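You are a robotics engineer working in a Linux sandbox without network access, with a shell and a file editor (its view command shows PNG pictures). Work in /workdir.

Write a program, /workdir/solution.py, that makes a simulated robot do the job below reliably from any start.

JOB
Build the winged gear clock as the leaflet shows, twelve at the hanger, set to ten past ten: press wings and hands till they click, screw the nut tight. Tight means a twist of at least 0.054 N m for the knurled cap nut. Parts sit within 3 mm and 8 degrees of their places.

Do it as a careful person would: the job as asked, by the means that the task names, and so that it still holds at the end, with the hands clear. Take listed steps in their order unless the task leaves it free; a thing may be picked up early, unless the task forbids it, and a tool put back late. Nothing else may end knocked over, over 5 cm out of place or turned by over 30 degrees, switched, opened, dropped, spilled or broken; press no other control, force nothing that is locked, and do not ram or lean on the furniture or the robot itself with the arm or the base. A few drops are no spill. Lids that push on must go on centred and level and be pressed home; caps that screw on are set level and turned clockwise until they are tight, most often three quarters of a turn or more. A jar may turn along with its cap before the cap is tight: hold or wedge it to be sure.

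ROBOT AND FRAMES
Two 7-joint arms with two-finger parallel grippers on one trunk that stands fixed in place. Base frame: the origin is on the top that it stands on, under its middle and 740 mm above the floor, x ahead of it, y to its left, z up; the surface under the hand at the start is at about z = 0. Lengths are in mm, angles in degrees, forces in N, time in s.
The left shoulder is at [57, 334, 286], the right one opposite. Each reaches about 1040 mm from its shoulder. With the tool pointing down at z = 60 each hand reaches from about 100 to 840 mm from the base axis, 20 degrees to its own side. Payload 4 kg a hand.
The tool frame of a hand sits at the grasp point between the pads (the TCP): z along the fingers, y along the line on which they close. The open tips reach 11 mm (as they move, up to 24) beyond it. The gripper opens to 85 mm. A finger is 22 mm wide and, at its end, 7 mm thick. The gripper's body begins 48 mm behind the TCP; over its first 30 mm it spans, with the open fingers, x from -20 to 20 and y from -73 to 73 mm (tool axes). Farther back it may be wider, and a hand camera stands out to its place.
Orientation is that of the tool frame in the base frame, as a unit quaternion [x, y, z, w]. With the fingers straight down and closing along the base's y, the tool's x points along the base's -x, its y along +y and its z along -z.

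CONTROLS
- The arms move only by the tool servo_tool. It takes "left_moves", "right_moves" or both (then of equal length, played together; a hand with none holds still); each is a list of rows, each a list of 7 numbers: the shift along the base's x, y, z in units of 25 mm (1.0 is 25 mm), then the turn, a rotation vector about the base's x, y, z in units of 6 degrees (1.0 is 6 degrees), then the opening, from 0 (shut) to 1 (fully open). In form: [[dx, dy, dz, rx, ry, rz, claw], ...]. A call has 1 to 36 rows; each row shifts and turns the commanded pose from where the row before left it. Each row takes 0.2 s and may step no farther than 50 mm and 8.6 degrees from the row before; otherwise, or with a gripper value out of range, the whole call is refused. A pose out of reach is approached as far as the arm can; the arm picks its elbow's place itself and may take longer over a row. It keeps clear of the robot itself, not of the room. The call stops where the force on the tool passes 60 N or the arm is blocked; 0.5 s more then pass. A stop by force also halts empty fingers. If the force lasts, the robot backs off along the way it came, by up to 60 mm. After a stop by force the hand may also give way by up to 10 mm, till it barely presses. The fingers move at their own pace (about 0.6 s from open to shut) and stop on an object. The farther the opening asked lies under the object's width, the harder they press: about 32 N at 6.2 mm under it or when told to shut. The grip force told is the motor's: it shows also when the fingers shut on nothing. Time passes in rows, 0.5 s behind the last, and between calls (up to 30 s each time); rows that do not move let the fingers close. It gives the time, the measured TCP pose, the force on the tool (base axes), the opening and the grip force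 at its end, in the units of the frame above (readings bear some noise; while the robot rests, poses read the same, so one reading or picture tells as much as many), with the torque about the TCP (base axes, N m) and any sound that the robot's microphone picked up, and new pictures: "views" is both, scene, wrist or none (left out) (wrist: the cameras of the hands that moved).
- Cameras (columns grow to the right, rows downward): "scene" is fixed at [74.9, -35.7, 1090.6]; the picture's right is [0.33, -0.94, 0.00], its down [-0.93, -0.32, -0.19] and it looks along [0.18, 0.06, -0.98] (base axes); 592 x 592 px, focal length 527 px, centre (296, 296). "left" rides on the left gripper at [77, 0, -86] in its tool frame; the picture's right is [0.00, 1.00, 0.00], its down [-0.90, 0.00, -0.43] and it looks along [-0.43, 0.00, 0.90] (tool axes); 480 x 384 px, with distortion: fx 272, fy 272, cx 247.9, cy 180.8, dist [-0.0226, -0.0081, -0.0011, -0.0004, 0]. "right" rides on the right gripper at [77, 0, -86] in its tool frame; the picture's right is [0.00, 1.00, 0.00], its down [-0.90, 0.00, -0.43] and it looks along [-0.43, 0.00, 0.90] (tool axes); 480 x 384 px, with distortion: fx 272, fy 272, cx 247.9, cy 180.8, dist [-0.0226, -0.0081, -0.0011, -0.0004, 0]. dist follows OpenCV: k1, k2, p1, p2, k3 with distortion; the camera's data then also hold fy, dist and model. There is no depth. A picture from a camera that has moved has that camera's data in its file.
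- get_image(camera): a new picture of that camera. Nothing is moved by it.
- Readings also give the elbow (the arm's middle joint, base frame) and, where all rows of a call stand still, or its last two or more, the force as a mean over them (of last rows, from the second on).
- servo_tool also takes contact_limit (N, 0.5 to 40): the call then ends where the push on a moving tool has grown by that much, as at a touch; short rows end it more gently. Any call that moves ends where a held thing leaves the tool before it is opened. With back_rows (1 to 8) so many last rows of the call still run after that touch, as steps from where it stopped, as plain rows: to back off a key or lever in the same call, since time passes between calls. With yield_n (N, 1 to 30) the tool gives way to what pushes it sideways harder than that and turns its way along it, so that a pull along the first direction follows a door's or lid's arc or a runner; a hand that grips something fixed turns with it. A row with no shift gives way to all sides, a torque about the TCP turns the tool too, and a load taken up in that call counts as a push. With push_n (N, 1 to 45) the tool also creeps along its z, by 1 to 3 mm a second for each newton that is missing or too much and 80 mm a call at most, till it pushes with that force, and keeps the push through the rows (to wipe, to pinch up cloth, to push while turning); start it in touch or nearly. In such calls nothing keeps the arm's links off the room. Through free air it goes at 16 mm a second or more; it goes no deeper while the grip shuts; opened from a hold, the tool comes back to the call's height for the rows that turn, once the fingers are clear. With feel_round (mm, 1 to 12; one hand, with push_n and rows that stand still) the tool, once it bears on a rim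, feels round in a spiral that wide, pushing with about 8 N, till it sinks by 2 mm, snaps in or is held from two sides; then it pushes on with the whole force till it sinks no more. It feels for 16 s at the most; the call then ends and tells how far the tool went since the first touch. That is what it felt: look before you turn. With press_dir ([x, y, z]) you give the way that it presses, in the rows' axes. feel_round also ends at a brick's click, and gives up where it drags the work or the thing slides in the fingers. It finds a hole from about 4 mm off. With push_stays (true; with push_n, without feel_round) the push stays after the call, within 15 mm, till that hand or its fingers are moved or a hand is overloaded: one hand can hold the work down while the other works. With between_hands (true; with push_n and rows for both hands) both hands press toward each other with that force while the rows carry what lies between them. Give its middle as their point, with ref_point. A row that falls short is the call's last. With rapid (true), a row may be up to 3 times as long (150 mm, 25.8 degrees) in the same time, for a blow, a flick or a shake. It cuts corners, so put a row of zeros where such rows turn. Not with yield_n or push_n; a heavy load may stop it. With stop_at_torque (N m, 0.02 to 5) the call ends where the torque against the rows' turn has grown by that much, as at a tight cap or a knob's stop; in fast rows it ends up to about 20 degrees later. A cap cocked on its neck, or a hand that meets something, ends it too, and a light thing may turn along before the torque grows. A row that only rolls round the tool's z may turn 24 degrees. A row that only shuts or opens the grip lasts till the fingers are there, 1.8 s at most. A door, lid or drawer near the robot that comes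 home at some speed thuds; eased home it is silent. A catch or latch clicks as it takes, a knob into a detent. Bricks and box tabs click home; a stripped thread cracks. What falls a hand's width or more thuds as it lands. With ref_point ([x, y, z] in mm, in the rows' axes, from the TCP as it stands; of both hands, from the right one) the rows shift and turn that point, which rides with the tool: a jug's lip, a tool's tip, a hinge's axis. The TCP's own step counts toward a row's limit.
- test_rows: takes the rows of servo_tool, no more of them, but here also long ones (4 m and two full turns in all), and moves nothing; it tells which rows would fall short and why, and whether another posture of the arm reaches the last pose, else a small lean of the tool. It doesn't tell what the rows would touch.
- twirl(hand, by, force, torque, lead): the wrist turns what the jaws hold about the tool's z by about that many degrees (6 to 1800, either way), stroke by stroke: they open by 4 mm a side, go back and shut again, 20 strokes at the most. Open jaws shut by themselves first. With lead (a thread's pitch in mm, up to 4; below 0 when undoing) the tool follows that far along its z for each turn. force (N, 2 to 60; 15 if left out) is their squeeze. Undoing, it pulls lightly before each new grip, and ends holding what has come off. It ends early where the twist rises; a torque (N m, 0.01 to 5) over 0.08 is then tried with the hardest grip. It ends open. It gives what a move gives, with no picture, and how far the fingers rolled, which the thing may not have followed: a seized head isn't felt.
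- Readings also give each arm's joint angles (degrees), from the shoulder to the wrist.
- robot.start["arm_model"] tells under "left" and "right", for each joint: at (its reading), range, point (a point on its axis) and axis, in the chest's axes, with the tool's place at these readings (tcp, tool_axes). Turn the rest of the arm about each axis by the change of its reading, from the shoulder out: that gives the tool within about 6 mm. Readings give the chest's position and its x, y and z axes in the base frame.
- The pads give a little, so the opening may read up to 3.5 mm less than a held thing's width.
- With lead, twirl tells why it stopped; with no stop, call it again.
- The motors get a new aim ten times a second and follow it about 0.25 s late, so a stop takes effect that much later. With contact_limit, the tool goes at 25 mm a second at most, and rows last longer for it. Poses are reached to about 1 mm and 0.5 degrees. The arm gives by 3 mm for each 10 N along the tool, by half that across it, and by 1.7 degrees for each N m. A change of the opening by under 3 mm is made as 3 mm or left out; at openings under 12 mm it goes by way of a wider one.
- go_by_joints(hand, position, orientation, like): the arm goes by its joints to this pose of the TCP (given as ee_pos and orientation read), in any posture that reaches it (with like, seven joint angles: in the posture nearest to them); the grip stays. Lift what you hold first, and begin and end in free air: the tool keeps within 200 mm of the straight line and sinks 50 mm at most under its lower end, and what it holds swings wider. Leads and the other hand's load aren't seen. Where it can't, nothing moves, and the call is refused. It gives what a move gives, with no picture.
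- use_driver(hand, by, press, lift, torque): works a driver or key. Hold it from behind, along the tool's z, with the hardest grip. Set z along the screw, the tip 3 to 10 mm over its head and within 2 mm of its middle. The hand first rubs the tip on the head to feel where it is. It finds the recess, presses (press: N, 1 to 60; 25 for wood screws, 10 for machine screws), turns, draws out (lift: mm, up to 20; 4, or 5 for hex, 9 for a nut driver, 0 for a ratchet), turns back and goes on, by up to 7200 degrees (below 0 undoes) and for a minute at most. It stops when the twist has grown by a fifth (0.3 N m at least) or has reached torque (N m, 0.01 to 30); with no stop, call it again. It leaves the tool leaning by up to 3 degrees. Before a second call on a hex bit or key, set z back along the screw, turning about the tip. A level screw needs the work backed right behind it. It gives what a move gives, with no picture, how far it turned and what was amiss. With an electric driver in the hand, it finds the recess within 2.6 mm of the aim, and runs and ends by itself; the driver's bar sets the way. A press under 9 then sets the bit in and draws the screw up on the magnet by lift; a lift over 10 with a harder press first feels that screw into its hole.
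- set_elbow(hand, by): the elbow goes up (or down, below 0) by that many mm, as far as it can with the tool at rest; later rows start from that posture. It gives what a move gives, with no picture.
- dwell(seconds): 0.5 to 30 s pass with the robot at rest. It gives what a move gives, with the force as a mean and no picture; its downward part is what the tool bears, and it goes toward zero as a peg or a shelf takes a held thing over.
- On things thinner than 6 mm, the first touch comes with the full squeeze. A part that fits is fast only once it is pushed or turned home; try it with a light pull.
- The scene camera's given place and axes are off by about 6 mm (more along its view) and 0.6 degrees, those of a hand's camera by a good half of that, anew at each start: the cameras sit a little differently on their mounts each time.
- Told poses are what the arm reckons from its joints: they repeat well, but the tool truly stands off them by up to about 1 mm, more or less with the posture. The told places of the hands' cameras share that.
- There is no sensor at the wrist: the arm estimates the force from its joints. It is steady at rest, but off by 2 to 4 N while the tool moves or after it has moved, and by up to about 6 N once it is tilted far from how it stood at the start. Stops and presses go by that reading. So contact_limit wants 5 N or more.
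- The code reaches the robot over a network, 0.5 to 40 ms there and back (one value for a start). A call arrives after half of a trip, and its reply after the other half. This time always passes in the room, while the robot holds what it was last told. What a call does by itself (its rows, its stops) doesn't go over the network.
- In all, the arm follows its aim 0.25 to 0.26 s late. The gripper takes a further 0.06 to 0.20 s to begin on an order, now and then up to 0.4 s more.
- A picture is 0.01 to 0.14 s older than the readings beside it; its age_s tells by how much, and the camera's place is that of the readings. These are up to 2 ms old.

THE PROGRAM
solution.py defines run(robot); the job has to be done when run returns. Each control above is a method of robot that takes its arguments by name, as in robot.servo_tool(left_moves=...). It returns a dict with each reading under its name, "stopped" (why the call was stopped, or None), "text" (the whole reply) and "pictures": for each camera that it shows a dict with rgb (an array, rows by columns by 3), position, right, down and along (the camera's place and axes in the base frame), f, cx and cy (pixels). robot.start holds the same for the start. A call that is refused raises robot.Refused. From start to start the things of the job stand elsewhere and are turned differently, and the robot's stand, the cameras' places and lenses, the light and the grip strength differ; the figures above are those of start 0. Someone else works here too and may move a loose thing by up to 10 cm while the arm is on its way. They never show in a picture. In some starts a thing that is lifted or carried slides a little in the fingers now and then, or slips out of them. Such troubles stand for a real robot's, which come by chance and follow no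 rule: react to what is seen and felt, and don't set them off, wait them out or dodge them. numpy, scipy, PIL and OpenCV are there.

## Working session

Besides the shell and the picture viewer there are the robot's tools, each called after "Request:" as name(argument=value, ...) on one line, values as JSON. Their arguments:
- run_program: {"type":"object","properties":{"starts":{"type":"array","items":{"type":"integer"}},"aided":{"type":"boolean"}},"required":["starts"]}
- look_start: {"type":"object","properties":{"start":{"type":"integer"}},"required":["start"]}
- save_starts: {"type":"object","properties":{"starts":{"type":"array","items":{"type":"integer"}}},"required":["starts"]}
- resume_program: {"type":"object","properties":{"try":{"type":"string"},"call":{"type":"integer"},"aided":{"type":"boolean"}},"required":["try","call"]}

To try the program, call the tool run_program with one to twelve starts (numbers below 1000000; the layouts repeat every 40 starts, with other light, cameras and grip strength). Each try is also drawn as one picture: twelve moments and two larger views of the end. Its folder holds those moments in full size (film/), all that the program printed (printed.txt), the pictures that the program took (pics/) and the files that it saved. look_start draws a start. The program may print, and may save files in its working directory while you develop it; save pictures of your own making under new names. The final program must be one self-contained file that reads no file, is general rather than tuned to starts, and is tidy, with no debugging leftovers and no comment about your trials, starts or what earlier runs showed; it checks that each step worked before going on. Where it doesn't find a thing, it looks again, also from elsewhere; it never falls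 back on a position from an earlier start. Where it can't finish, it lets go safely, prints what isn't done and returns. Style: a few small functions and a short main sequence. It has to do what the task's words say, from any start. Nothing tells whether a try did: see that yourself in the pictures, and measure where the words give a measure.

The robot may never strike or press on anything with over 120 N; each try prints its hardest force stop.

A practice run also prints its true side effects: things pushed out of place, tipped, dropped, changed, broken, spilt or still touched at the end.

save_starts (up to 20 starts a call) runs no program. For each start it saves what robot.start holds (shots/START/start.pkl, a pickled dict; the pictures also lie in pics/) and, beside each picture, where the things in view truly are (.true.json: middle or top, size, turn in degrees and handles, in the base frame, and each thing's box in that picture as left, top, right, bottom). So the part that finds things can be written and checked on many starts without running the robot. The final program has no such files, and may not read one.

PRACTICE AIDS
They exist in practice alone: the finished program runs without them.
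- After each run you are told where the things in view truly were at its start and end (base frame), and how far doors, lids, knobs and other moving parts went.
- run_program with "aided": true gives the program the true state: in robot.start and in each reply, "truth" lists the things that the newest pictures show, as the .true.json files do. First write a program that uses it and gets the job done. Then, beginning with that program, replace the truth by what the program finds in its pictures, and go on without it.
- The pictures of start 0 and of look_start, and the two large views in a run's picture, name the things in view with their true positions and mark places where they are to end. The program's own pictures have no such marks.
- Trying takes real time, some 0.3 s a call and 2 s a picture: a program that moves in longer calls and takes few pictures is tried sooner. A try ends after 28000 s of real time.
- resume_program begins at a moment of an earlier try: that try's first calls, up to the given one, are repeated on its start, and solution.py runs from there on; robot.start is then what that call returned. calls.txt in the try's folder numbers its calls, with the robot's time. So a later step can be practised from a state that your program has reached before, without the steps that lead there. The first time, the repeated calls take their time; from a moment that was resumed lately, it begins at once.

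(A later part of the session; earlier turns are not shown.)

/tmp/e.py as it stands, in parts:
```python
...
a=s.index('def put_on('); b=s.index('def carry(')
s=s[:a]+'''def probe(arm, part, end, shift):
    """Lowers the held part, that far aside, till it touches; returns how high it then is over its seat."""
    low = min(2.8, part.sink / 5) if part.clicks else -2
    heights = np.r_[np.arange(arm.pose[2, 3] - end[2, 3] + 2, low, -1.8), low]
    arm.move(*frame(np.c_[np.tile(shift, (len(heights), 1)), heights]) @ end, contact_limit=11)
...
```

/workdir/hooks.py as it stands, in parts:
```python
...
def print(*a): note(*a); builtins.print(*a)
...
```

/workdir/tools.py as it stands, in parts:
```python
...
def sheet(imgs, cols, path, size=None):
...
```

Request:
run_program(starts=[132,201,242,283,324,365,414,459,500,543,589,638])

```text
start 132: the program ran to its end; ended at 1441 s after 685 calls; force stops 0; side effects: none; picture: runs/021_start132/film.png
truly, at the start (base frame, mm): clock plaque middle [259.0, 47.0, 32.0], turned -159.0 degrees; numeral ring middle [239.0, 457.0, 13.0], turned 125.0 degrees; large brass gear middle [376.0, -350.0, 11.0], turned -122.0 degrees; copper gear middle [223.0, -171.0, 14.0], turned 5.0 degrees; steel gear middle [386.0, -211.0, 14.0], turned 37.0 degrees; verdigris gear middle [140.0, -273.0, 6.0], turned 8.0 degrees; small black gear middle [240.0, -235.0, 14.0], turned -90.0 degrees; hour hand middle [302.0, -154.0, 12.0], turned -34.0 degrees; minute hand middle [455.0, -209.0, 12.0], turned 52.0 degrees; left wing middle [454.0, 440.0, 14.0], turned 24.0 degrees; right wing middle [428.0, 330.0, 14.0], turned -73.0 degrees; knurled cap nut middle [472.0, -318.0, 15.0], turned -3.0 degrees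; clock leaflet middle [616.0, 50.0, 133.0], turned -93.0 degrees; gear board middle [340.0, -235.0, 4.0], turned -90.0 degrees; ring board middle [320.0, 406.0, 4.0], turned -99.0 degrees; floral paper pad middle [630.0, -325.0, 6.0], turned -88.0 degrees
truly, at the end (base frame, mm): clock plaque middle [259.0, 47.0, 32.0], turned -159.0 degrees; numeral ring middle [256.0, 55.0, 23.0], turned -159.0 degrees; large brass gear middle [287.0, 50.0, 28.0], turned -107.0 degrees; copper gear middle [235.0, 29.0, 28.0], turned -87.0 degrees; steel gear middle [243.0, 88.0, 28.0], turned 12.0 degrees; verdigris gear middle [271.0, 22.0, 32.0], turned -77.0 degrees; small black gear middle [221.0, 74.0, 32.0], turned -9.0 degrees; hour hand middle [274.0, 51.0, 43.0], turned -103.0 degrees; minute hand middle [237.0, 33.0, 51.0], turned 139.0 degrees; left wing middle [379.0, 78.0, 24.0], turned -159.0 degrees; right wing middle [149.0, -10.0, 24.0], turned -158.0 degrees; knurled cap nut middle [256.0, 55.0, 62.0], turned 54.0 degrees
minute hand: it lay elsewhere
The clock is built.

start 201: the program ran to its end; ended at 1578 s after 770 calls; force stops 0; side effects: none; picture: runs/021_start201/film.png
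truly, at the start (base frame, mm): clock plaque middle [241.0, 62.0, 32.0], turned 32.0 degrees; numeral ring middle [210.0, 458.0, 13.0], turned -167.0 degrees; large brass gear middle [345.0, -316.0, 14.0], turned 47.0 degrees; copper gear middle [239.0, -168.0, 14.0], turned 134.0 degrees; steel gear middle [360.0, -227.0, 14.0], turned -90.0 degrees; verdigris gear middle [282.0, -310.0, 14.0], turned -128.0 degrees; small black gear middle [254.0, -258.0, 14.0], turned -121.0 degrees; hour hand middle [298.0, -199.0, 12.0], turned 180.0 degrees; minute hand middle [497.0, -168.0, 5.0], turned -98.0 degrees; left wing middle [377.0, 469.0, 14.0], turned 84.0 degrees; right wing middle [414.0, 343.0, 14.0], turned 110.0 degrees; knurled cap nut middle [478.0, -276.0, 15.0], turned 64.0 degrees; clock leaflet middle [599.0, 158.0, 133.0], turned -92.0 degrees; gear board middle [340.0, -235.0, 4.0], turned -90.0 degrees; ring board middle [284.0, 383.0, 4.0], turned -90.0 degrees; floral paper pad middle [630.0, -325.0, 6.0], turned -88.0 degrees
truly, at the end (base frame, mm): clock plaque middle [240.0, 63.0, 32.0], turned 32.0 degrees; numeral ring middle [245.0, 56.0, 23.0], turned 33.0 degrees; large brass gear middle [213.0, 54.0, 28.0], turned 152.0 degrees; copper gear middle [261.0, 85.0, 28.0], turned 103.0 degrees; steel gear middle [264.0, 26.0, 28.0], turned -150.0 degrees; verdigris gear middle [223.0, 84.0, 32.0], turned -140.0 degrees; small black gear middle [283.0, 43.0, 32.0], turned 152.0 degrees; hour hand middle [227.0, 57.0, 43.0], turned 86.0 degrees; minute hand middle [258.0, 82.0, 51.0], turned -27.0 degrees; left wing middle [128.0, 9.0, 24.0], turned 32.0 degrees; right wing middle [337.0, 140.0, 24.0], turned 33.0 degrees; knurled cap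 nut middle [245.0, 56.0, 62.0], turned 167.0 degrees
left wing: it has slipped out of the fingers
minute hand: it is not in the fingers
The clock is built.

start 242: the program ran to its end; ended at 1391 s after 673 calls; force stops 0; side effects: none; picture: runs/021_start242/film.png
truly, at the start (base frame, mm): clock plaque middle [230.0, -142.0, 32.0], turned 78.0 degrees; numeral ring middle [152.0, 124.0, 13.0], turned 68.0 degrees; large brass gear middle [279.0, -537.0, 14.0], turned 48.0 degrees; copper gear middle [201.0, -407.0, 14.0], turned -94.0 degrees; steel gear middle [316.0, -452.0, 14.0], turned 180.0 degrees; verdigris gear middle [205.0, -564.0, 14.0], turned -121.0 degrees; small black gear middle [197.0, -465.0, 14.0], turned -94.0 degrees; hour hand middle [255.0, -377.0, 12.0], turned -100.0 degrees; minute hand middle [358.0, -374.0, 12.0], turned 14.0 degrees; left wing middle [374.0, 233.0, 12.0], turned -69.0 degrees; right wing middle [384.0, 60.0, 14.0], turned -94.0 degrees; knurled cap nut middle [417.0, -580.0, 15.0], turned 173.0 degrees; floral paper pad middle [580.0, -575.0, 6.0], turned -88.0 degrees; clock leaflet middle [570.0, -201.0, 133.0], turned -88.0 degrees; gear board middle [296.0, -472.0, 4.0], turned -94.0 degrees; ring board middle [299.0, 119.0, 4.0], turned -94.0 degrees
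truly, at the end (base frame, mm): clock plaque middle [227.0, -141.0, 32.0], turned 78.0 degrees; numeral ring middle [235.0, -142.0, 23.0], turned 78.0 degrees; large brass gear middle [214.0, -166.0, 28.0], turned -161.0 degrees; copper gear middle [225.0, -110.0, 28.0], turned -138.0 degrees; steel gear middle [270.0, -150.0, 28.0], turned 168.0 degrees; verdigris gear middle [200.0, -138.0, 32.0], turned -9.0 degrees; small black gear middle [271.0, -124.0, 32.0], turned 79.0 degrees; hour hand middle [222.0, -155.0, 43.0], turned 134.0 degrees; minute hand middle [227.0, -114.0, 51.0], turned 18.0 degrees; left wing middle [188.0, -258.0, 24.0], turned 76.0 degrees; right wing middle [238.0, -17.0, 24.0], turned 79.0 degrees; knurled cap nut middle [235.0, -142.0, 62.0], turned -68.0 degrees; gear board middle [296.0, -472.0, 4.0], turned -94.0 degrees
The clock is built.

start 283: the program ran to its end; ended at 1940 s after 958 calls; force stops 0; side effects: none; picture: runs/021_start283/film.png
truly, at the start (base frame, mm): clock plaque middle [286.0, -235.0, 32.0], turned -99.0 degrees; numeral ring middle [210.0, 25.0, 13.0], turned 41.0 degrees; large brass gear middle [392.0, -625.0, 14.0], turned 151.0 degrees; copper gear middle [220.0, -453.0, 14.0], turned -132.0 degrees; steel gear middle [354.0, -519.0, 14.0], turned 31.0 degrees; verdigris gear middle [237.0, -639.0, 14.0], turned -179.0 degrees; small black gear middle [233.0, -542.0, 14.0], turned -178.0 degrees; hour hand middle [299.0, -512.0, 12.0], turned -179.0 degrees; minute hand middle [485.0, -454.0, 11.0], turned 151.0 degrees; left wing middle [461.0, 93.0, 14.0], turned 51.0 degrees; right wing middle [474.0, -20.0, 14.0], turned 94.0 degrees; knurled cap nut middle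 [457.0, -609.0, 15.0], turned 160.0 degrees; gear board middle [342.0, -548.0, 4.0], turned -89.0 degrees; ring board middle [355.0, 29.0, 4.0], turned -97.0 degrees; clock leaflet middle [628.0, -259.0, 133.0], turned -91.0 degrees; floral paper pad middle [630.0, -625.0, 6.0], turned -88.0 degrees
truly, at the end (base frame, mm): clock plaque middle [286.0, -236.0, 32.0], turned -99.0 degrees; numeral ring middle [278.0, -236.0, 23.0], turned -99.0 degrees; large brass gear middle [298.0, -210.0, 28.0], turned -99.0 degrees; copper gear middle [290.0, -266.0, 28.0], turned -98.0 degrees; steel gear middle [242.0, -229.0, 28.0], turned 81.0 degrees; verdigris gear middle [313.0, -237.0, 32.0], turned 172.0 degrees; small black gear middle [244.0, -255.0, 32.0], turned -73.0 degrees; hour hand middle [291.0, -222.0, 43.0], turned -45.0 degrees; minute hand middle [288.0, -262.0, 51.0], turned -159.0 degrees; left wing middle [319.0, -117.0, 24.0], turned -99.0 degrees; right wing middle [282.0, -360.0, 24.0], turned -97.0 degrees; knurled cap nut middle [278.0, -235.0, 62.0], turned -122.0 degrees; gear board middle [342.0, -548.0, 4.0], turned -89.0 degrees
minute hand: the arm stopped on its way
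minute hand: it lay elsewhere
minute hand: it lay elsewhere
minute hand: it lay elsewhere
minute hand: it lay elsewhere
The clock is built.

start 324: the program ran to its end; ended at 1641 s after 802 calls; force stops 0; side effects: none; picture: runs/021_start324/film.png
truly, at the start (base frame, mm): clock plaque middle [323.0, 76.0, 32.0], turned -48.0 degrees; numeral ring middle [289.0, 479.0, 13.0], turned 104.0 degrees; large brass gear middle [276.0, -331.0, 14.0], turned 141.0 degrees; copper gear middle [187.0, -188.0, 14.0], turned -88.0 degrees; steel gear middle [308.0, -234.0, 14.0], turned -88.0 degrees; verdigris gear middle [190.0, -303.0, 14.0], turned -88.0 degrees; small black gear middle [189.0, -245.0, 14.0], turned -88.0 degrees; hour hand middle [245.0, -207.0, 12.0], turned -178.0 degrees; minute hand middle [421.0, -197.0, 12.0], turned -167.0 degrees; left wing middle [472.0, 404.0, 14.0], turned -82.0 degrees; right wing middle [456.0, 320.0, 14.0], turned -6.0 degrees; knurled cap nut middle [366.0, -318.0, 15.0], turned 100.0 degrees; clock leaflet middle [624.0, 103.0, 133.0], turned -92.0 degrees; gear board middle [289.0, -243.0, 4.0], turned -88.0 degrees; ring board middle [334.0, 383.0, 4.0], turned -96.0 degrees; floral paper pad middle [630.0, -325.0, 6.0], turned -88.0 degrees
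truly, at the end (base frame, mm): clock plaque middle [323.0, 76.0, 32.0], turned -48.0 degrees; numeral ring middle [316.0, 71.0, 23.0], turned -47.0 degrees; large brass gear middle [310.0, 101.0, 28.0], turned 132.0 degrees; copper gear middle [348.0, 60.0, 28.0], turned -48.0 degrees; steel gear middle [290.0, 46.0, 28.0], turned -49.0 degrees; verdigris gear middle [341.0, 97.0, 32.0], turned -138.0 degrees; small black gear middle [311.0, 31.0, 32.0], turned -167.0 degrees; hour hand middle [314.0, 88.0, 43.0], turned 8.0 degrees; minute hand middle [344.0, 60.0, 51.0], turned -110.0 degrees; left wing middle [250.0, 176.0, 24.0], turned -47.0 degrees; right wing middle [416.0, -5.0, 24.0], turned -46.0 degrees; knurled cap nut middle [316.0, 70.0, 62.0], turned 178.0 degrees
copper gear: it has slipped out of the fingers
right wing: it has slipped out of the fingers
right wing: it lay elsewhere
The clock is built.

start 365: the program ran to its end; ended at 1444 s after 693 calls; force stops 0; side effects: none; picture: runs/021_start365/film.png
truly, at the start (base frame, mm): clock plaque middle [293.0, -238.0, 32.0], turned 56.0 degrees; numeral ring middle [186.0, 52.0, 13.0], turned 29.0 degrees; large brass gear middle [274.0, -574.0, 14.0], turned 86.0 degrees; copper gear middle [209.0, -460.0, 14.0], turned -95.0 degrees; steel gear middle [352.0, -530.0, 14.0], turned -25.0 degrees; verdigris gear middle [198.0, -576.0, 14.0], turned -95.0 degrees; small black gear middle [203.0, -518.0, 14.0], turned -95.0 degrees; hour hand middle [264.0, -487.0, 12.0], turned 175.0 degrees; minute hand middle [430.0, -457.0, 12.0], turned -141.0 degrees; left wing middle [378.0, 178.0, 14.0], turned 0.0 degrees; right wing middle [407.0, 42.0, 15.0],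 turned 93.0 degrees; knurled cap nut middle [354.0, -644.0, 9.0], turned -7.0 degrees; clock leaflet middle [601.0, -209.0, 133.0], turned -95.0 degrees; gear board middle [303.0, -527.0, 4.0], turned -95.0 degrees; ring board middle [270.0, 90.0, 4.0], turned -91.0 degrees
truly, at the end (base frame, mm): clock plaque middle [292.0, -237.0, 32.0], turned 56.0 degrees; numeral ring middle [300.0, -242.0, 23.0], turned 57.0 degrees; large brass gear middle [271.0, -256.0, 28.0], turned 115.0 degrees; copper gear middle [302.0, -208.0, 28.0], turned -16.0 degrees; steel gear middle [329.0, -262.0, 28.0], turned -35.0 degrees; verdigris gear middle [268.0, -225.0, 32.0], turned -33.0 degrees; small black gear middle [339.0, -238.0, 32.0], turned 25.0 degrees; hour hand middle [282.0, -249.0, 43.0], turned 111.0 degrees; minute hand middle [301.0, -213.0, 51.0], turned -4.0 degrees; left wing middle [212.0, -332.0, 24.0], turned 56.0 degrees; right wing middle [349.0, -127.0, 24.0], turned 56.0 degrees; knurled cap nut middle [299.0, -242.0, 62.0], turned -45.0 degrees; gear board middle [303.0, -527.0, 4.0], turned -95.0 degrees
The clock is built.

start 414: the program ran to its end; ended at 1429 s after 672 calls; force stops 0; side effects: none; picture: runs/021_start414/film.png
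truly, at the start (base frame, mm): clock plaque middle [298.0, 100.0, 32.0], turned 80.0 degrees; numeral ring middle [196.0, 433.0, 13.0], turned 2.0 degrees; large brass gear middle [297.0, -297.0, 14.0], turned 92.0 degrees; copper gear middle [225.0, -163.0, 14.0], turned 15.0 degrees; steel gear middle [313.0, -212.0, 14.0], turned 159.0 degrees; verdigris gear middle [236.0, -332.0, 14.0], turned 144.0 degrees; small black gear middle [206.0, -230.0, 14.0], turned -95.0 degrees; hour hand middle [267.0, -199.0, 12.0], turned 175.0 degrees; minute hand middle [360.0, -117.0, 8.0], turned 25.0 degrees; left wing middle [435.0, 472.0, 12.0], turned -49.0 degrees; right wing middle [429.0, 330.0, 14.0], turned 139.0 degrees; knurled cap nut middle [400.0, -268.0, 15.0], turned -147.0 degrees; clock leaflet middle [609.0, 72.0, 133.0], turned -86.0 degrees; gear board middle [306.0, -239.0, 4.0], turned -95.0 degrees; ring board middle [326.0, 378.0, 4.0], turned -100.0 degrees; floral paper pad middle [630.0, -325.0, 6.0], turned -88.0 degrees
truly, at the end (base frame, mm): clock plaque middle [298.0, 101.0, 32.0], turned 80.0 degrees; numeral ring middle [306.0, 99.0, 23.0], turned 81.0 degrees; large brass gear middle [286.0, 74.0, 28.0], turned 19.0 degrees; copper gear middle [295.0, 131.0, 28.0], turned 8.0 degrees; steel gear middle [342.0, 93.0, 28.0], turned 171.0 degrees; verdigris gear middle [270.0, 102.0, 32.0], turned -91.0 degrees; small black gear middle [341.0, 120.0, 32.0], turned -70.0 degrees; hour hand middle [293.0, 86.0, 43.0], turned 135.0 degrees; minute hand middle [297.0, 127.0, 51.0], turned 19.0 degrees; left wing middle [264.0, -19.0, 24.0], turned 81.0 degrees; right wing middle [305.0, 224.0, 24.0], turned 81.0 degrees; knurled cap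 nut middle [306.0, 99.0, 62.0], turned -136.0 degrees
The clock is built.

start 459: the program ran to its end; ended at 1876 s after 937 calls; force stops 0; side effects: none; picture: runs/021_start459/film.png
truly, at the start (base frame, mm): clock plaque middle [283.0, 92.0, 32.0], turned -122.0 degrees; numeral ring middle [198.0, 465.0, 13.0], turned -106.0 degrees; large brass gear middle [400.0, -320.0, 14.0], turned -63.0 degrees; copper gear middle [266.0, -131.0, 11.0], turned 59.0 degrees; steel gear middle [367.0, -264.0, 14.0], turned 109.0 degrees; verdigris gear middle [264.0, -303.0, 14.0], turned -84.0 degrees; small black gear middle [258.0, -245.0, 14.0], turned -84.0 degrees; hour hand middle [312.0, -203.0, 12.0], turned -174.0 degrees; minute hand middle [396.0, -117.0, 12.0], turned 43.0 degrees; left wing middle [378.0, 459.0, 14.0], turned -82.0 degrees; right wing middle [410.0, 370.0, 14.0], turned -96.0 degrees; knurled cap nut middle [475.0, -333.0, 9.0], turned 4.0 degrees; ring board middle [297.0, 394.0, 4.0], turned -82.0 degrees; clock leaflet middle [623.0, 68.0, 133.0], turned -90.0 degrees; gear board middle [357.0, -235.0, 4.0], turned -84.0 degrees; floral paper pad middle [630.0, -325.0, 6.0], turned -88.0 degrees
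truly, at the end (base frame, mm): clock plaque middle [283.0, 93.0, 32.0], turned -122.0 degrees; numeral ring middle [276.0, 97.0, 23.0], turned -122.0 degrees; large brass gear middle [305.0, 112.0, 28.0], turned -61.0 degrees; copper gear middle [275.0, 63.0, 28.0], turned 21.0 degrees; steel gear middle [246.0, 116.0, 28.0], turned 148.0 degrees; verdigris gear middle [308.0, 81.0, 32.0], turned -123.0 degrees; small black gear middle [237.0, 92.0, 32.0], turned -68.0 degrees; hour hand middle [293.0, 105.0, 43.0], turned -66.0 degrees; minute hand middle [275.0, 68.0, 51.0], turned 177.0 degrees; left wing middle [361.0, 189.0, 24.0], turned -124.0 degrees; right wing middle [230.0, -19.0, 24.0], turned -122.0 degrees; knurled cap nut middle [276.0, 97.0, 62.0], turned 38.0 degrees
steel gear: it is not in the fingers
steel gear: it lay elsewhere
cap nut: it is not in the fingers
cap nut: it is not in the fingers
cap nut: the arm stopped on its way
cap nut: it lay elsewhere
cap nut: the arm stopped on its way
The clock is built.

start 500: the program ran to its end; ended at 1388 s after 691 calls; force stops 0; side effects: none; picture: runs/021_start500/film.png
truly, at the start (base frame, mm): clock plaque middle [272.0, -252.0, 32.0], turned 140.0 degrees; numeral ring middle [187.0, 56.0, 13.0], turned 65.0 degrees; large brass gear middle [305.0, -601.0, 14.0], turned -96.0 degrees; copper gear middle [226.0, -477.0, 14.0], turned -68.0 degrees; steel gear middle [312.0, -538.0, 14.0], turned -96.0 degrees; verdigris gear middle [205.0, -643.0, 11.0], turned -113.0 degrees; small black gear middle [190.0, -565.0, 14.0], turned 157.0 degrees; hour hand middle [304.0, -477.0, 12.0], turned -138.0 degrees; minute hand middle [374.0, -536.0, 12.0], turned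 -15.0 degrees; left wing middle [426.0, 142.0, 14.0], turned 52.0 degrees; right wing middle [433.0, 11.0, 14.0], turned 88.0 degrees; knurled cap nut middle [471.0, -543.0, 7.0], turned 128.0 degrees; ring board middle [325.0, 44.0, 4.0], turned -86.0 degrees; gear board middle [291.0, -544.0, 4.0], turned -96.0 degrees; clock leaflet middle [620.0, -202.0, 133.0], turned -89.0 degrees; floral paper pad middle [630.0, -625.0, 6.0], turned -88.0 degrees
truly, at the end (base frame, mm): clock plaque middle [273.0, -252.0, 32.0], turned 140.0 degrees; numeral ring middle [278.0, -245.0, 23.0], turned 140.0 degrees; large brass gear middle [289.0, -275.0, 28.0], turned -47.0 degrees; copper gear middle [245.0, -239.0, 28.0], turned -5.0 degrees; steel gear middle [302.0, -218.0, 28.0], turned -40.0 degrees; verdigris gear middle [258.0, -275.0, 32.0], turned -130.0 degrees; small black gear middle [279.0, -205.0, 32.0], turned 168.0 degrees; hour hand middle [283.0, -263.0, 43.0], turned -166.0 degrees; minute hand middle [250.0, -239.0, 51.0], turned 77.0 degrees; left wing middle [358.0, -342.0, 24.0], turned 139.0 degrees; right wing middle [170.0, -183.0, 24.0], turned 141.0 degrees; knurled cap nut middle [278.0, -245.0, 62.0], turned -158.0 degrees; gear board middle [291.0, -544.0, 4.0], turned -96.0 degrees
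truly, parts that move: door lever turns from 0 (shut) to 40 (open) degrees: -0 at the start, -0 to -0 on the way, -0 at the end
The clock is built.

start 543: the program ran to its end; ended at 4005 s after 2181 calls; force stops 0; side effects: none; picture: runs/021_start543/film.png
truly, at the start (base frame, mm): clock plaque middle [305.0, -241.0, 32.0], turned 51.0 degrees; numeral ring middle [189.0, 26.0, 12.0], turned 157.0 degrees; large brass gear middle [379.0, -607.0, 14.0], turned 114.0 degrees; copper gear middle [222.0, -464.0, 14.0], turned 78.0 degrees; steel gear middle [368.0, -541.0, 14.0], turned 21.0 degrees; verdigris gear middle [270.0, -623.0, 14.0], turned 73.0 degrees; small black gear middle [233.0, -548.0, 14.0], turned -90.0 degrees; hour hand middle [289.0, -456.0, 12.0], turned 50.0 degrees; minute hand middle [493.0, -445.0, 4.0], turned -1.0 degrees; left wing middle [393.0, 147.0, 14.0], turned 128.0 degrees; right wing middle [433.0, 22.0, 14.0], turned 30.0 degrees; knurled cap nut middle [486.0, -634.0, 9.0], turned -81.0 degrees; gear board middle [333.0, -548.0, 4.0], turned -90.0 degrees; floral paper pad middle [630.0, -625.0, 6.0], turned -88.0 degrees; clock leaflet middle [625.0, -240.0, 133.0], turned -90.0 degrees; ring board middle [342.0, 73.0, 4.0], turned -89.0 degrees
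truly, at the end (base frame, mm): clock plaque middle [304.0, -241.0, 32.0], turned 50.0 degrees; numeral ring middle [311.0, -246.0, 23.0], turned 51.0 degrees; large brass gear middle [281.0, -258.0, 28.0], turned 171.0 degrees; copper gear middle [317.0, -212.0, 28.0], turned -165.0 degrees; steel gear middle [339.0, -269.0, 28.0], turned -41.0 degrees; verdigris gear middle [282.0, -226.0, 32.0], turned 143.0 degrees; small black gear middle [351.0, -246.0, 32.0], turned 51.0 degrees; hour hand middle [293.0, -251.0, 43.0], turned 104.0 degrees; minute hand middle [361.0, -268.0, 33.0], turned -10.0 degrees; left wing middle [215.0, -325.0, 24.0], turned 47.0 degrees; right wing middle [371.0, -137.0, 24.0], turned 52.0 degrees; knurled cap nut middle [486.0, -634.0, 9.0], turned -81.0 degrees; gear board middle [333.0, -548.0, 4.0], turned -90.0 degrees
black gear: it has slipped out of the fingers
minute hand: it has slipped out of the fingers
minute hand: it lay elsewhere
minute hand: it lay elsewhere
minute hand: it lay elsewhere
minute hand: it lay elsewhere
minute hand: it lay elsewhere
minute hand: it lay elsewhere
minute hand: it lay elsewhere
minute hand: it lay elsewhere
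minute hand: it lay elsewhere
minute hand: it lay elsewhere
minute hand: it lay elsewhere
minute hand: it lay elsewhere
minute hand: it lay elsewhere
minute hand: it lay elsewhere
minute hand: it lay elsewhere
Not done: minute hand, cap nut

start 589: the program ran to its end; ended at 1536 s after 762 calls; force stops 0; side effects: none; picture: runs/021_start589/film.png
truly, at the start (base frame, mm): clock plaque middle [277.0, 81.0, 32.0], turned -42.0 degrees; numeral ring middle [236.0, 431.0, 13.0], turned 20.0 degrees; large brass gear middle [360.0, -290.0, 14.0], turned -90.0 degrees; copper gear middle [245.0, -142.0, 14.0], turned -180.0 degrees; steel gear middle [342.0, -217.0, 14.0], turned 174.0 degrees; verdigris gear middle [266.0, -322.0, 14.0], turned 40.0 degrees; small black gear middle [263.0, -236.0, 14.0], turned -174.0 degrees; hour hand middle [311.0, -164.0, 12.0], turned -115.0 degrees; minute hand middle [443.0, -189.0, 12.0], turned 137.0 degrees; left wing middle [382.0, 441.0, 14.0], turned 3.0 degrees; right wing middle [413.0, 323.0, 14.0], turned -50.0 degrees; knurled cap nut middle [376.0, -346.0, 7.0], turned -89.0 degrees; clock leaflet middle [610.0, 59.0, 133.0], turned -88.0 degrees; ring board middle [335.0, 374.0, 4.0], turned -86.0 degrees; gear board middle [340.0, -235.0, 4.0], turned -90.0 degrees; ledger paper pad middle [630.0, 560.0, 6.0], turned -93.0 degrees
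truly, at the end (base frame, mm): clock plaque middle [277.0, 82.0, 32.0], turned -43.0 degrees; numeral ring middle [272.0, 75.0, 23.0], turned -44.0 degrees; large brass gear middle [262.0, 106.0, 28.0], turned -104.0 degrees; copper gear middle [304.0, 68.0, 28.0], turned -115.0 degrees; steel gear middle [247.0, 49.0, 28.0], turned -134.0 degrees; verdigris gear middle [293.0, 104.0, 32.0], turned 137.0 degrees; small black gear middle [270.0, 36.0, 32.0], turned -132.0 degrees; hour hand middle [267.0, 94.0, 43.0], turned 12.0 degrees; minute hand middle [300.0, 70.0, 51.0], turned -102.0 degrees; left wing middle [196.0, 176.0, 24.0], turned -43.0 degrees; right wing middle [377.0, 8.0, 24.0], turned -44.0 degrees; knurled cap nut middle [271.0, 76.0, 62.0], turned 146.0 degrees
cap nut: it has slipped out of the fingers
The clock is built.

start 638: the program ran to its end; ended at 1353 s after 653 calls; force stops 0; side effects: none; picture: runs/021_start638/film.png
truly, at the start (base frame, mm): clock plaque middle [287.0, 50.0, 32.0], turned -144.0 degrees; numeral ring middle [208.0, 371.0, 13.0], turned -7.0 degrees; large brass gear middle [341.0, -325.0, 14.0], turned -178.0 degrees; copper gear middle [216.0, -155.0, 14.0], turned -18.0 degrees; steel gear middle [361.0, -223.0, 14.0], turned -89.0 degrees; verdigris gear middle [228.0, -337.0, 13.0], turned -153.0 degrees; small black gear middle [241.0, -234.0, 14.0], turned -89.0 degrees; hour hand middle [308.0, -152.0, 12.0], turned 140.0 degrees; minute hand middle [502.0, -203.0, 14.0], turned -127.0 degrees; left wing middle [389.0, 469.0, 14.0], turned 50.0 degrees; right wing middle [435.0, 377.0, 14.0], turned -82.0 degrees; knurled cap nut middle [410.0, -312.0, 15.0], turned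 -52.0 degrees; clock leaflet middle [609.0, 86.0, 133.0], turned -90.0 degrees; ring board middle [340.0, 418.0, 4.0], turned -82.0 degrees; gear board middle [341.0, -232.0, 4.0], turned -89.0 degrees; floral paper pad middle [633.0, -316.0, 6.0], turned -87.0 degrees
truly, at the end (base frame, mm): clock plaque middle [286.0, 50.0, 32.0], turned -144.0 degrees; numeral ring middle [282.0, 58.0, 23.0], turned -143.0 degrees; large brass gear middle [313.0, 61.0, 28.0], turned -144.0 degrees; copper gear middle [268.0, 26.0, 28.0], turned 1.0 degrees; steel gear middle [261.0, 86.0, 28.0], turned -155.0 degrees; verdigris gear middle [305.0, 30.0, 32.0], turned 45.0 degrees; small black gear middle [243.0, 67.0, 32.0], turned -113.0 degrees; hour hand middle [300.0, 57.0, 43.0], turned -89.0 degrees; minute hand middle [269.0, 31.0, 51.0], turned 155.0 degrees; left wing middle [394.0, 111.0, 24.0], turned -144.0 degrees; right wing middle [195.0, -34.0, 24.0], turned -144.0 degrees; knurled cap nut middle [281.0, 57.0, 62.0], turned -11.0 degrees
The clock is built.
```

```bash
cd /workdir; ls runs/021_start543 runs/021_start543/film; ls runs/021_start543/pics | wc -l; sed -n 1,5p runs/021_start543/calls.txt; grep -n "left the tool\|stopped" runs/021_start543/calls.txt | head -20; ls runs/021_start543/pics | grep png | tr '\n' ' ' | cut -c1-3500
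```

```text
runs/021_start543:
calls.txt
film
film.png
pics
printed.txt
solution.py

runs/021_start543/film:
00_0s.png
01_97s.png
02_171s.png
03_378s.png
04_724s.png
05_1006s.png
06_1375s.png
07_1698s.png
08_2324s.png
09_3180s.png
10_3526s.png
11_4005s.png
1066
1 1.8 s servo_tool
2 3.3 s servo_tool
3 10.7 s go_by_joints
4 17.9 s go_by_joints
5 20.8 s go_by_joints
000_left.png 000_right.png 000_scene.png 009_left.png 013_left.png 016_left.png 020_left.png 027_right.png 031_right.png 034_right.png 038_right.png 042_right.png 047_right.png 052_right.png 059_right.png 070_left.png 075_left.png 080_left.png 086_left.png 095_right.png 1003_right.png 1009_right.png 100_right.png 1012_right.png 1015_right.png 1019_right.png 1024_right.png 1028_right.png 1033_right.png 1037_right.png 1041_right.png 1044_right.png 1047_right.png 1051_right.png 1057_right.png 105_right.png 1060_right.png 1063_right.png 1067_right.png 1072_right.png 1076_right.png 1080_right.png 1085_right.png 1089_right.png 1093_right.png 1098_right.png 1101_right.png 1104_right.png 1108_right.png 110_right.png 1112_right.png 1116_right.png 1120_right.png 1124_right.png 1128_right.png 1131_right.png 1134_right.png 1138_right.png 1144_right.png 1147_right.png 1150_right.png 1153_right.png 1156_right.png 1159_right.png 115_right.png 1162_right.png 1165_right.png 1168_right.png 1171_right.png 1174_right.png 1177_right.png 1180_right.png 1183_right.png 1186_right.png 1189_right.png 1192_right.png 1195_right.png 1198_right.png 119_right.png 1203_right.png 1206_right.png 1210_right.png 1215_right.png 1218_right.png 1221_right.png 1225_right.png 1229_right.png 1232_right.png 1236_right.png 1239_right.png 1242_right.png 1246_right.png 124_right.png 1255_left.png 1259_left.png 1263_left.png 1268_left.png 1272_left.png 1275_left.png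 1278_left.png 1282_left.png 1289_right.png 128_right.png 1292_right.png 1295_right.png 1299_right.png 1303_right.png 1307_right.png 1313_right.png 1316_right.png 1319_right.png 1323_right.png 1333_left.png 1338_left.png 133_right.png 1342_left.png 1346_left.png 1350_left.png 1353_left.png 1356_left.png 1360_left.png 1365_left.png 1369_left.png 1373_left.png 1377_left.png 137_right.png 1381_left.png 1384_left.png 1387_left.png 1391_left.png 1396_left.png 1401_left.png 1408_right.png 1411_right.png 1414_right.png 1418_right.png 1423_right.png 1427_right.png 142_right.png 1431_right.png 1435_right.png 1439_right.png 1443_right.png 1448_right.png 1451_right.png 1454_right.png 1458_right.png 1463_right.png 1467_right.png 146_right.png 1472_right.png 1476_right.png 1480_right.png 1483_right.png 1486_right.png 1490_right.png 1494_right.png 1498_right.png 1503_right.png 1506_right.png 1509_right.png 1513_right.png 1518_right.png 151_right.png 1521_right.png 1524_right.png 1528_right.png 1538_left.png 1542_left.png 1547_left.png 1551_left.png 1555_left.png 1558_left.png 155_right.png 1564_right.png 1567_right.png 1570_right.png 1574_right.png 1580_right.png 1583_right.png 1586_right.png 1590_right.png 1594_right.png 1598_right.png 1602_right.png 1606_right.png 1610_right.png 1614_right.png 1619_right.png 1623_right.png 1629_right.png 162_right.png 1633_right.png 1637_right.png 1640_right.png 1643_right.png 1647_right.png 1653_right.png 1656_right.png 1660_right.png 1663_right.png 1666_right.png 166_right.png 1670_right.png 1674_right.png 1678_right.png 1683_right.png 1686_right.png 1690_right.png 1693_right.png 1696_right.png 1700_right.png 1704_right.png 1707_right.png 1710_right.png 1715_right.png 1719_right.png 171_right.png 1722_right.png 1729_left.png 1733_left.png 1743_right.png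 1747_right.png 1751_right.png 1755_right.png 1759_right.png 175_right.png 1762_right.png 1765_right.png 1768_right.png 1771_right.png 1775_right.png 1779_right.png 1783_right.png 1788_right.png 1792_right.png 1796_right.png 1800_right.png 1804_right
```

View /workdir/runs/021_start543/film.png

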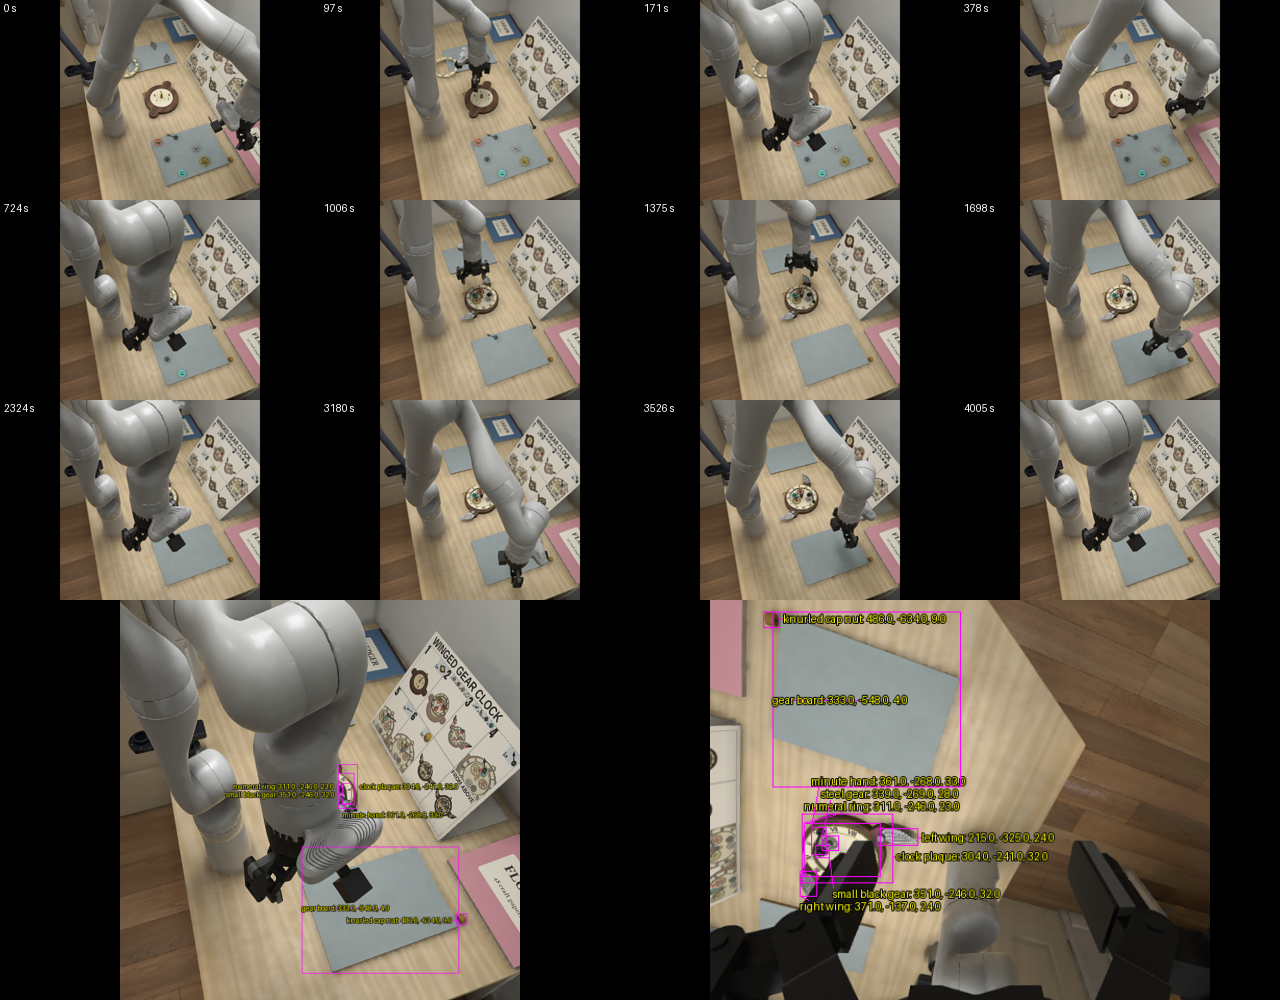

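```bash
cd /workdir; cat runs/021_start543/pics/1003_right.json; cat > t52.py <<'EOF'
import sys,glob,json,cv2,numpy as np,re
from tools import sheet,project
run,lo,hi=sys.argv[1],int(sys.argv[2]),int(sys.argv[3])
fs=sorted((int(f.split('/')[-1].split('_')[0]),f) for f in glob.glob(f'runs/{run}/pics/*.png'))
ims=[]
for n,f in fs:
    if lo<=n<=hi:
        im=cv2.imread(f); im=np.uint8(255*(im/255)**.75); cv2.putText(im,f.split('/')[-1][:-4],(5,20),0,.7,(0,0,255),2); ims.append(im)
print(len(ims)); sheet(ims[:24],6,'v/a.png',(320,256))
EOF
python t52.py 021_start543 660 770
```

```text
{"position": [272.4, -663.0, 171.0], "right": [-0.2557, -0.9667, 0.0025], "down": [-0.8742, 0.2323, 0.4264], "along": [-0.4128, 0.1069, -0.9045], "f": 272.0, "cx": 247.9, "cy": 180.8, "fy": 272.0, "dist": [-0.0226, -0.0081, -0.0011, -0.0004, 0], "model": "radial", "age_s": 0.056}26
```

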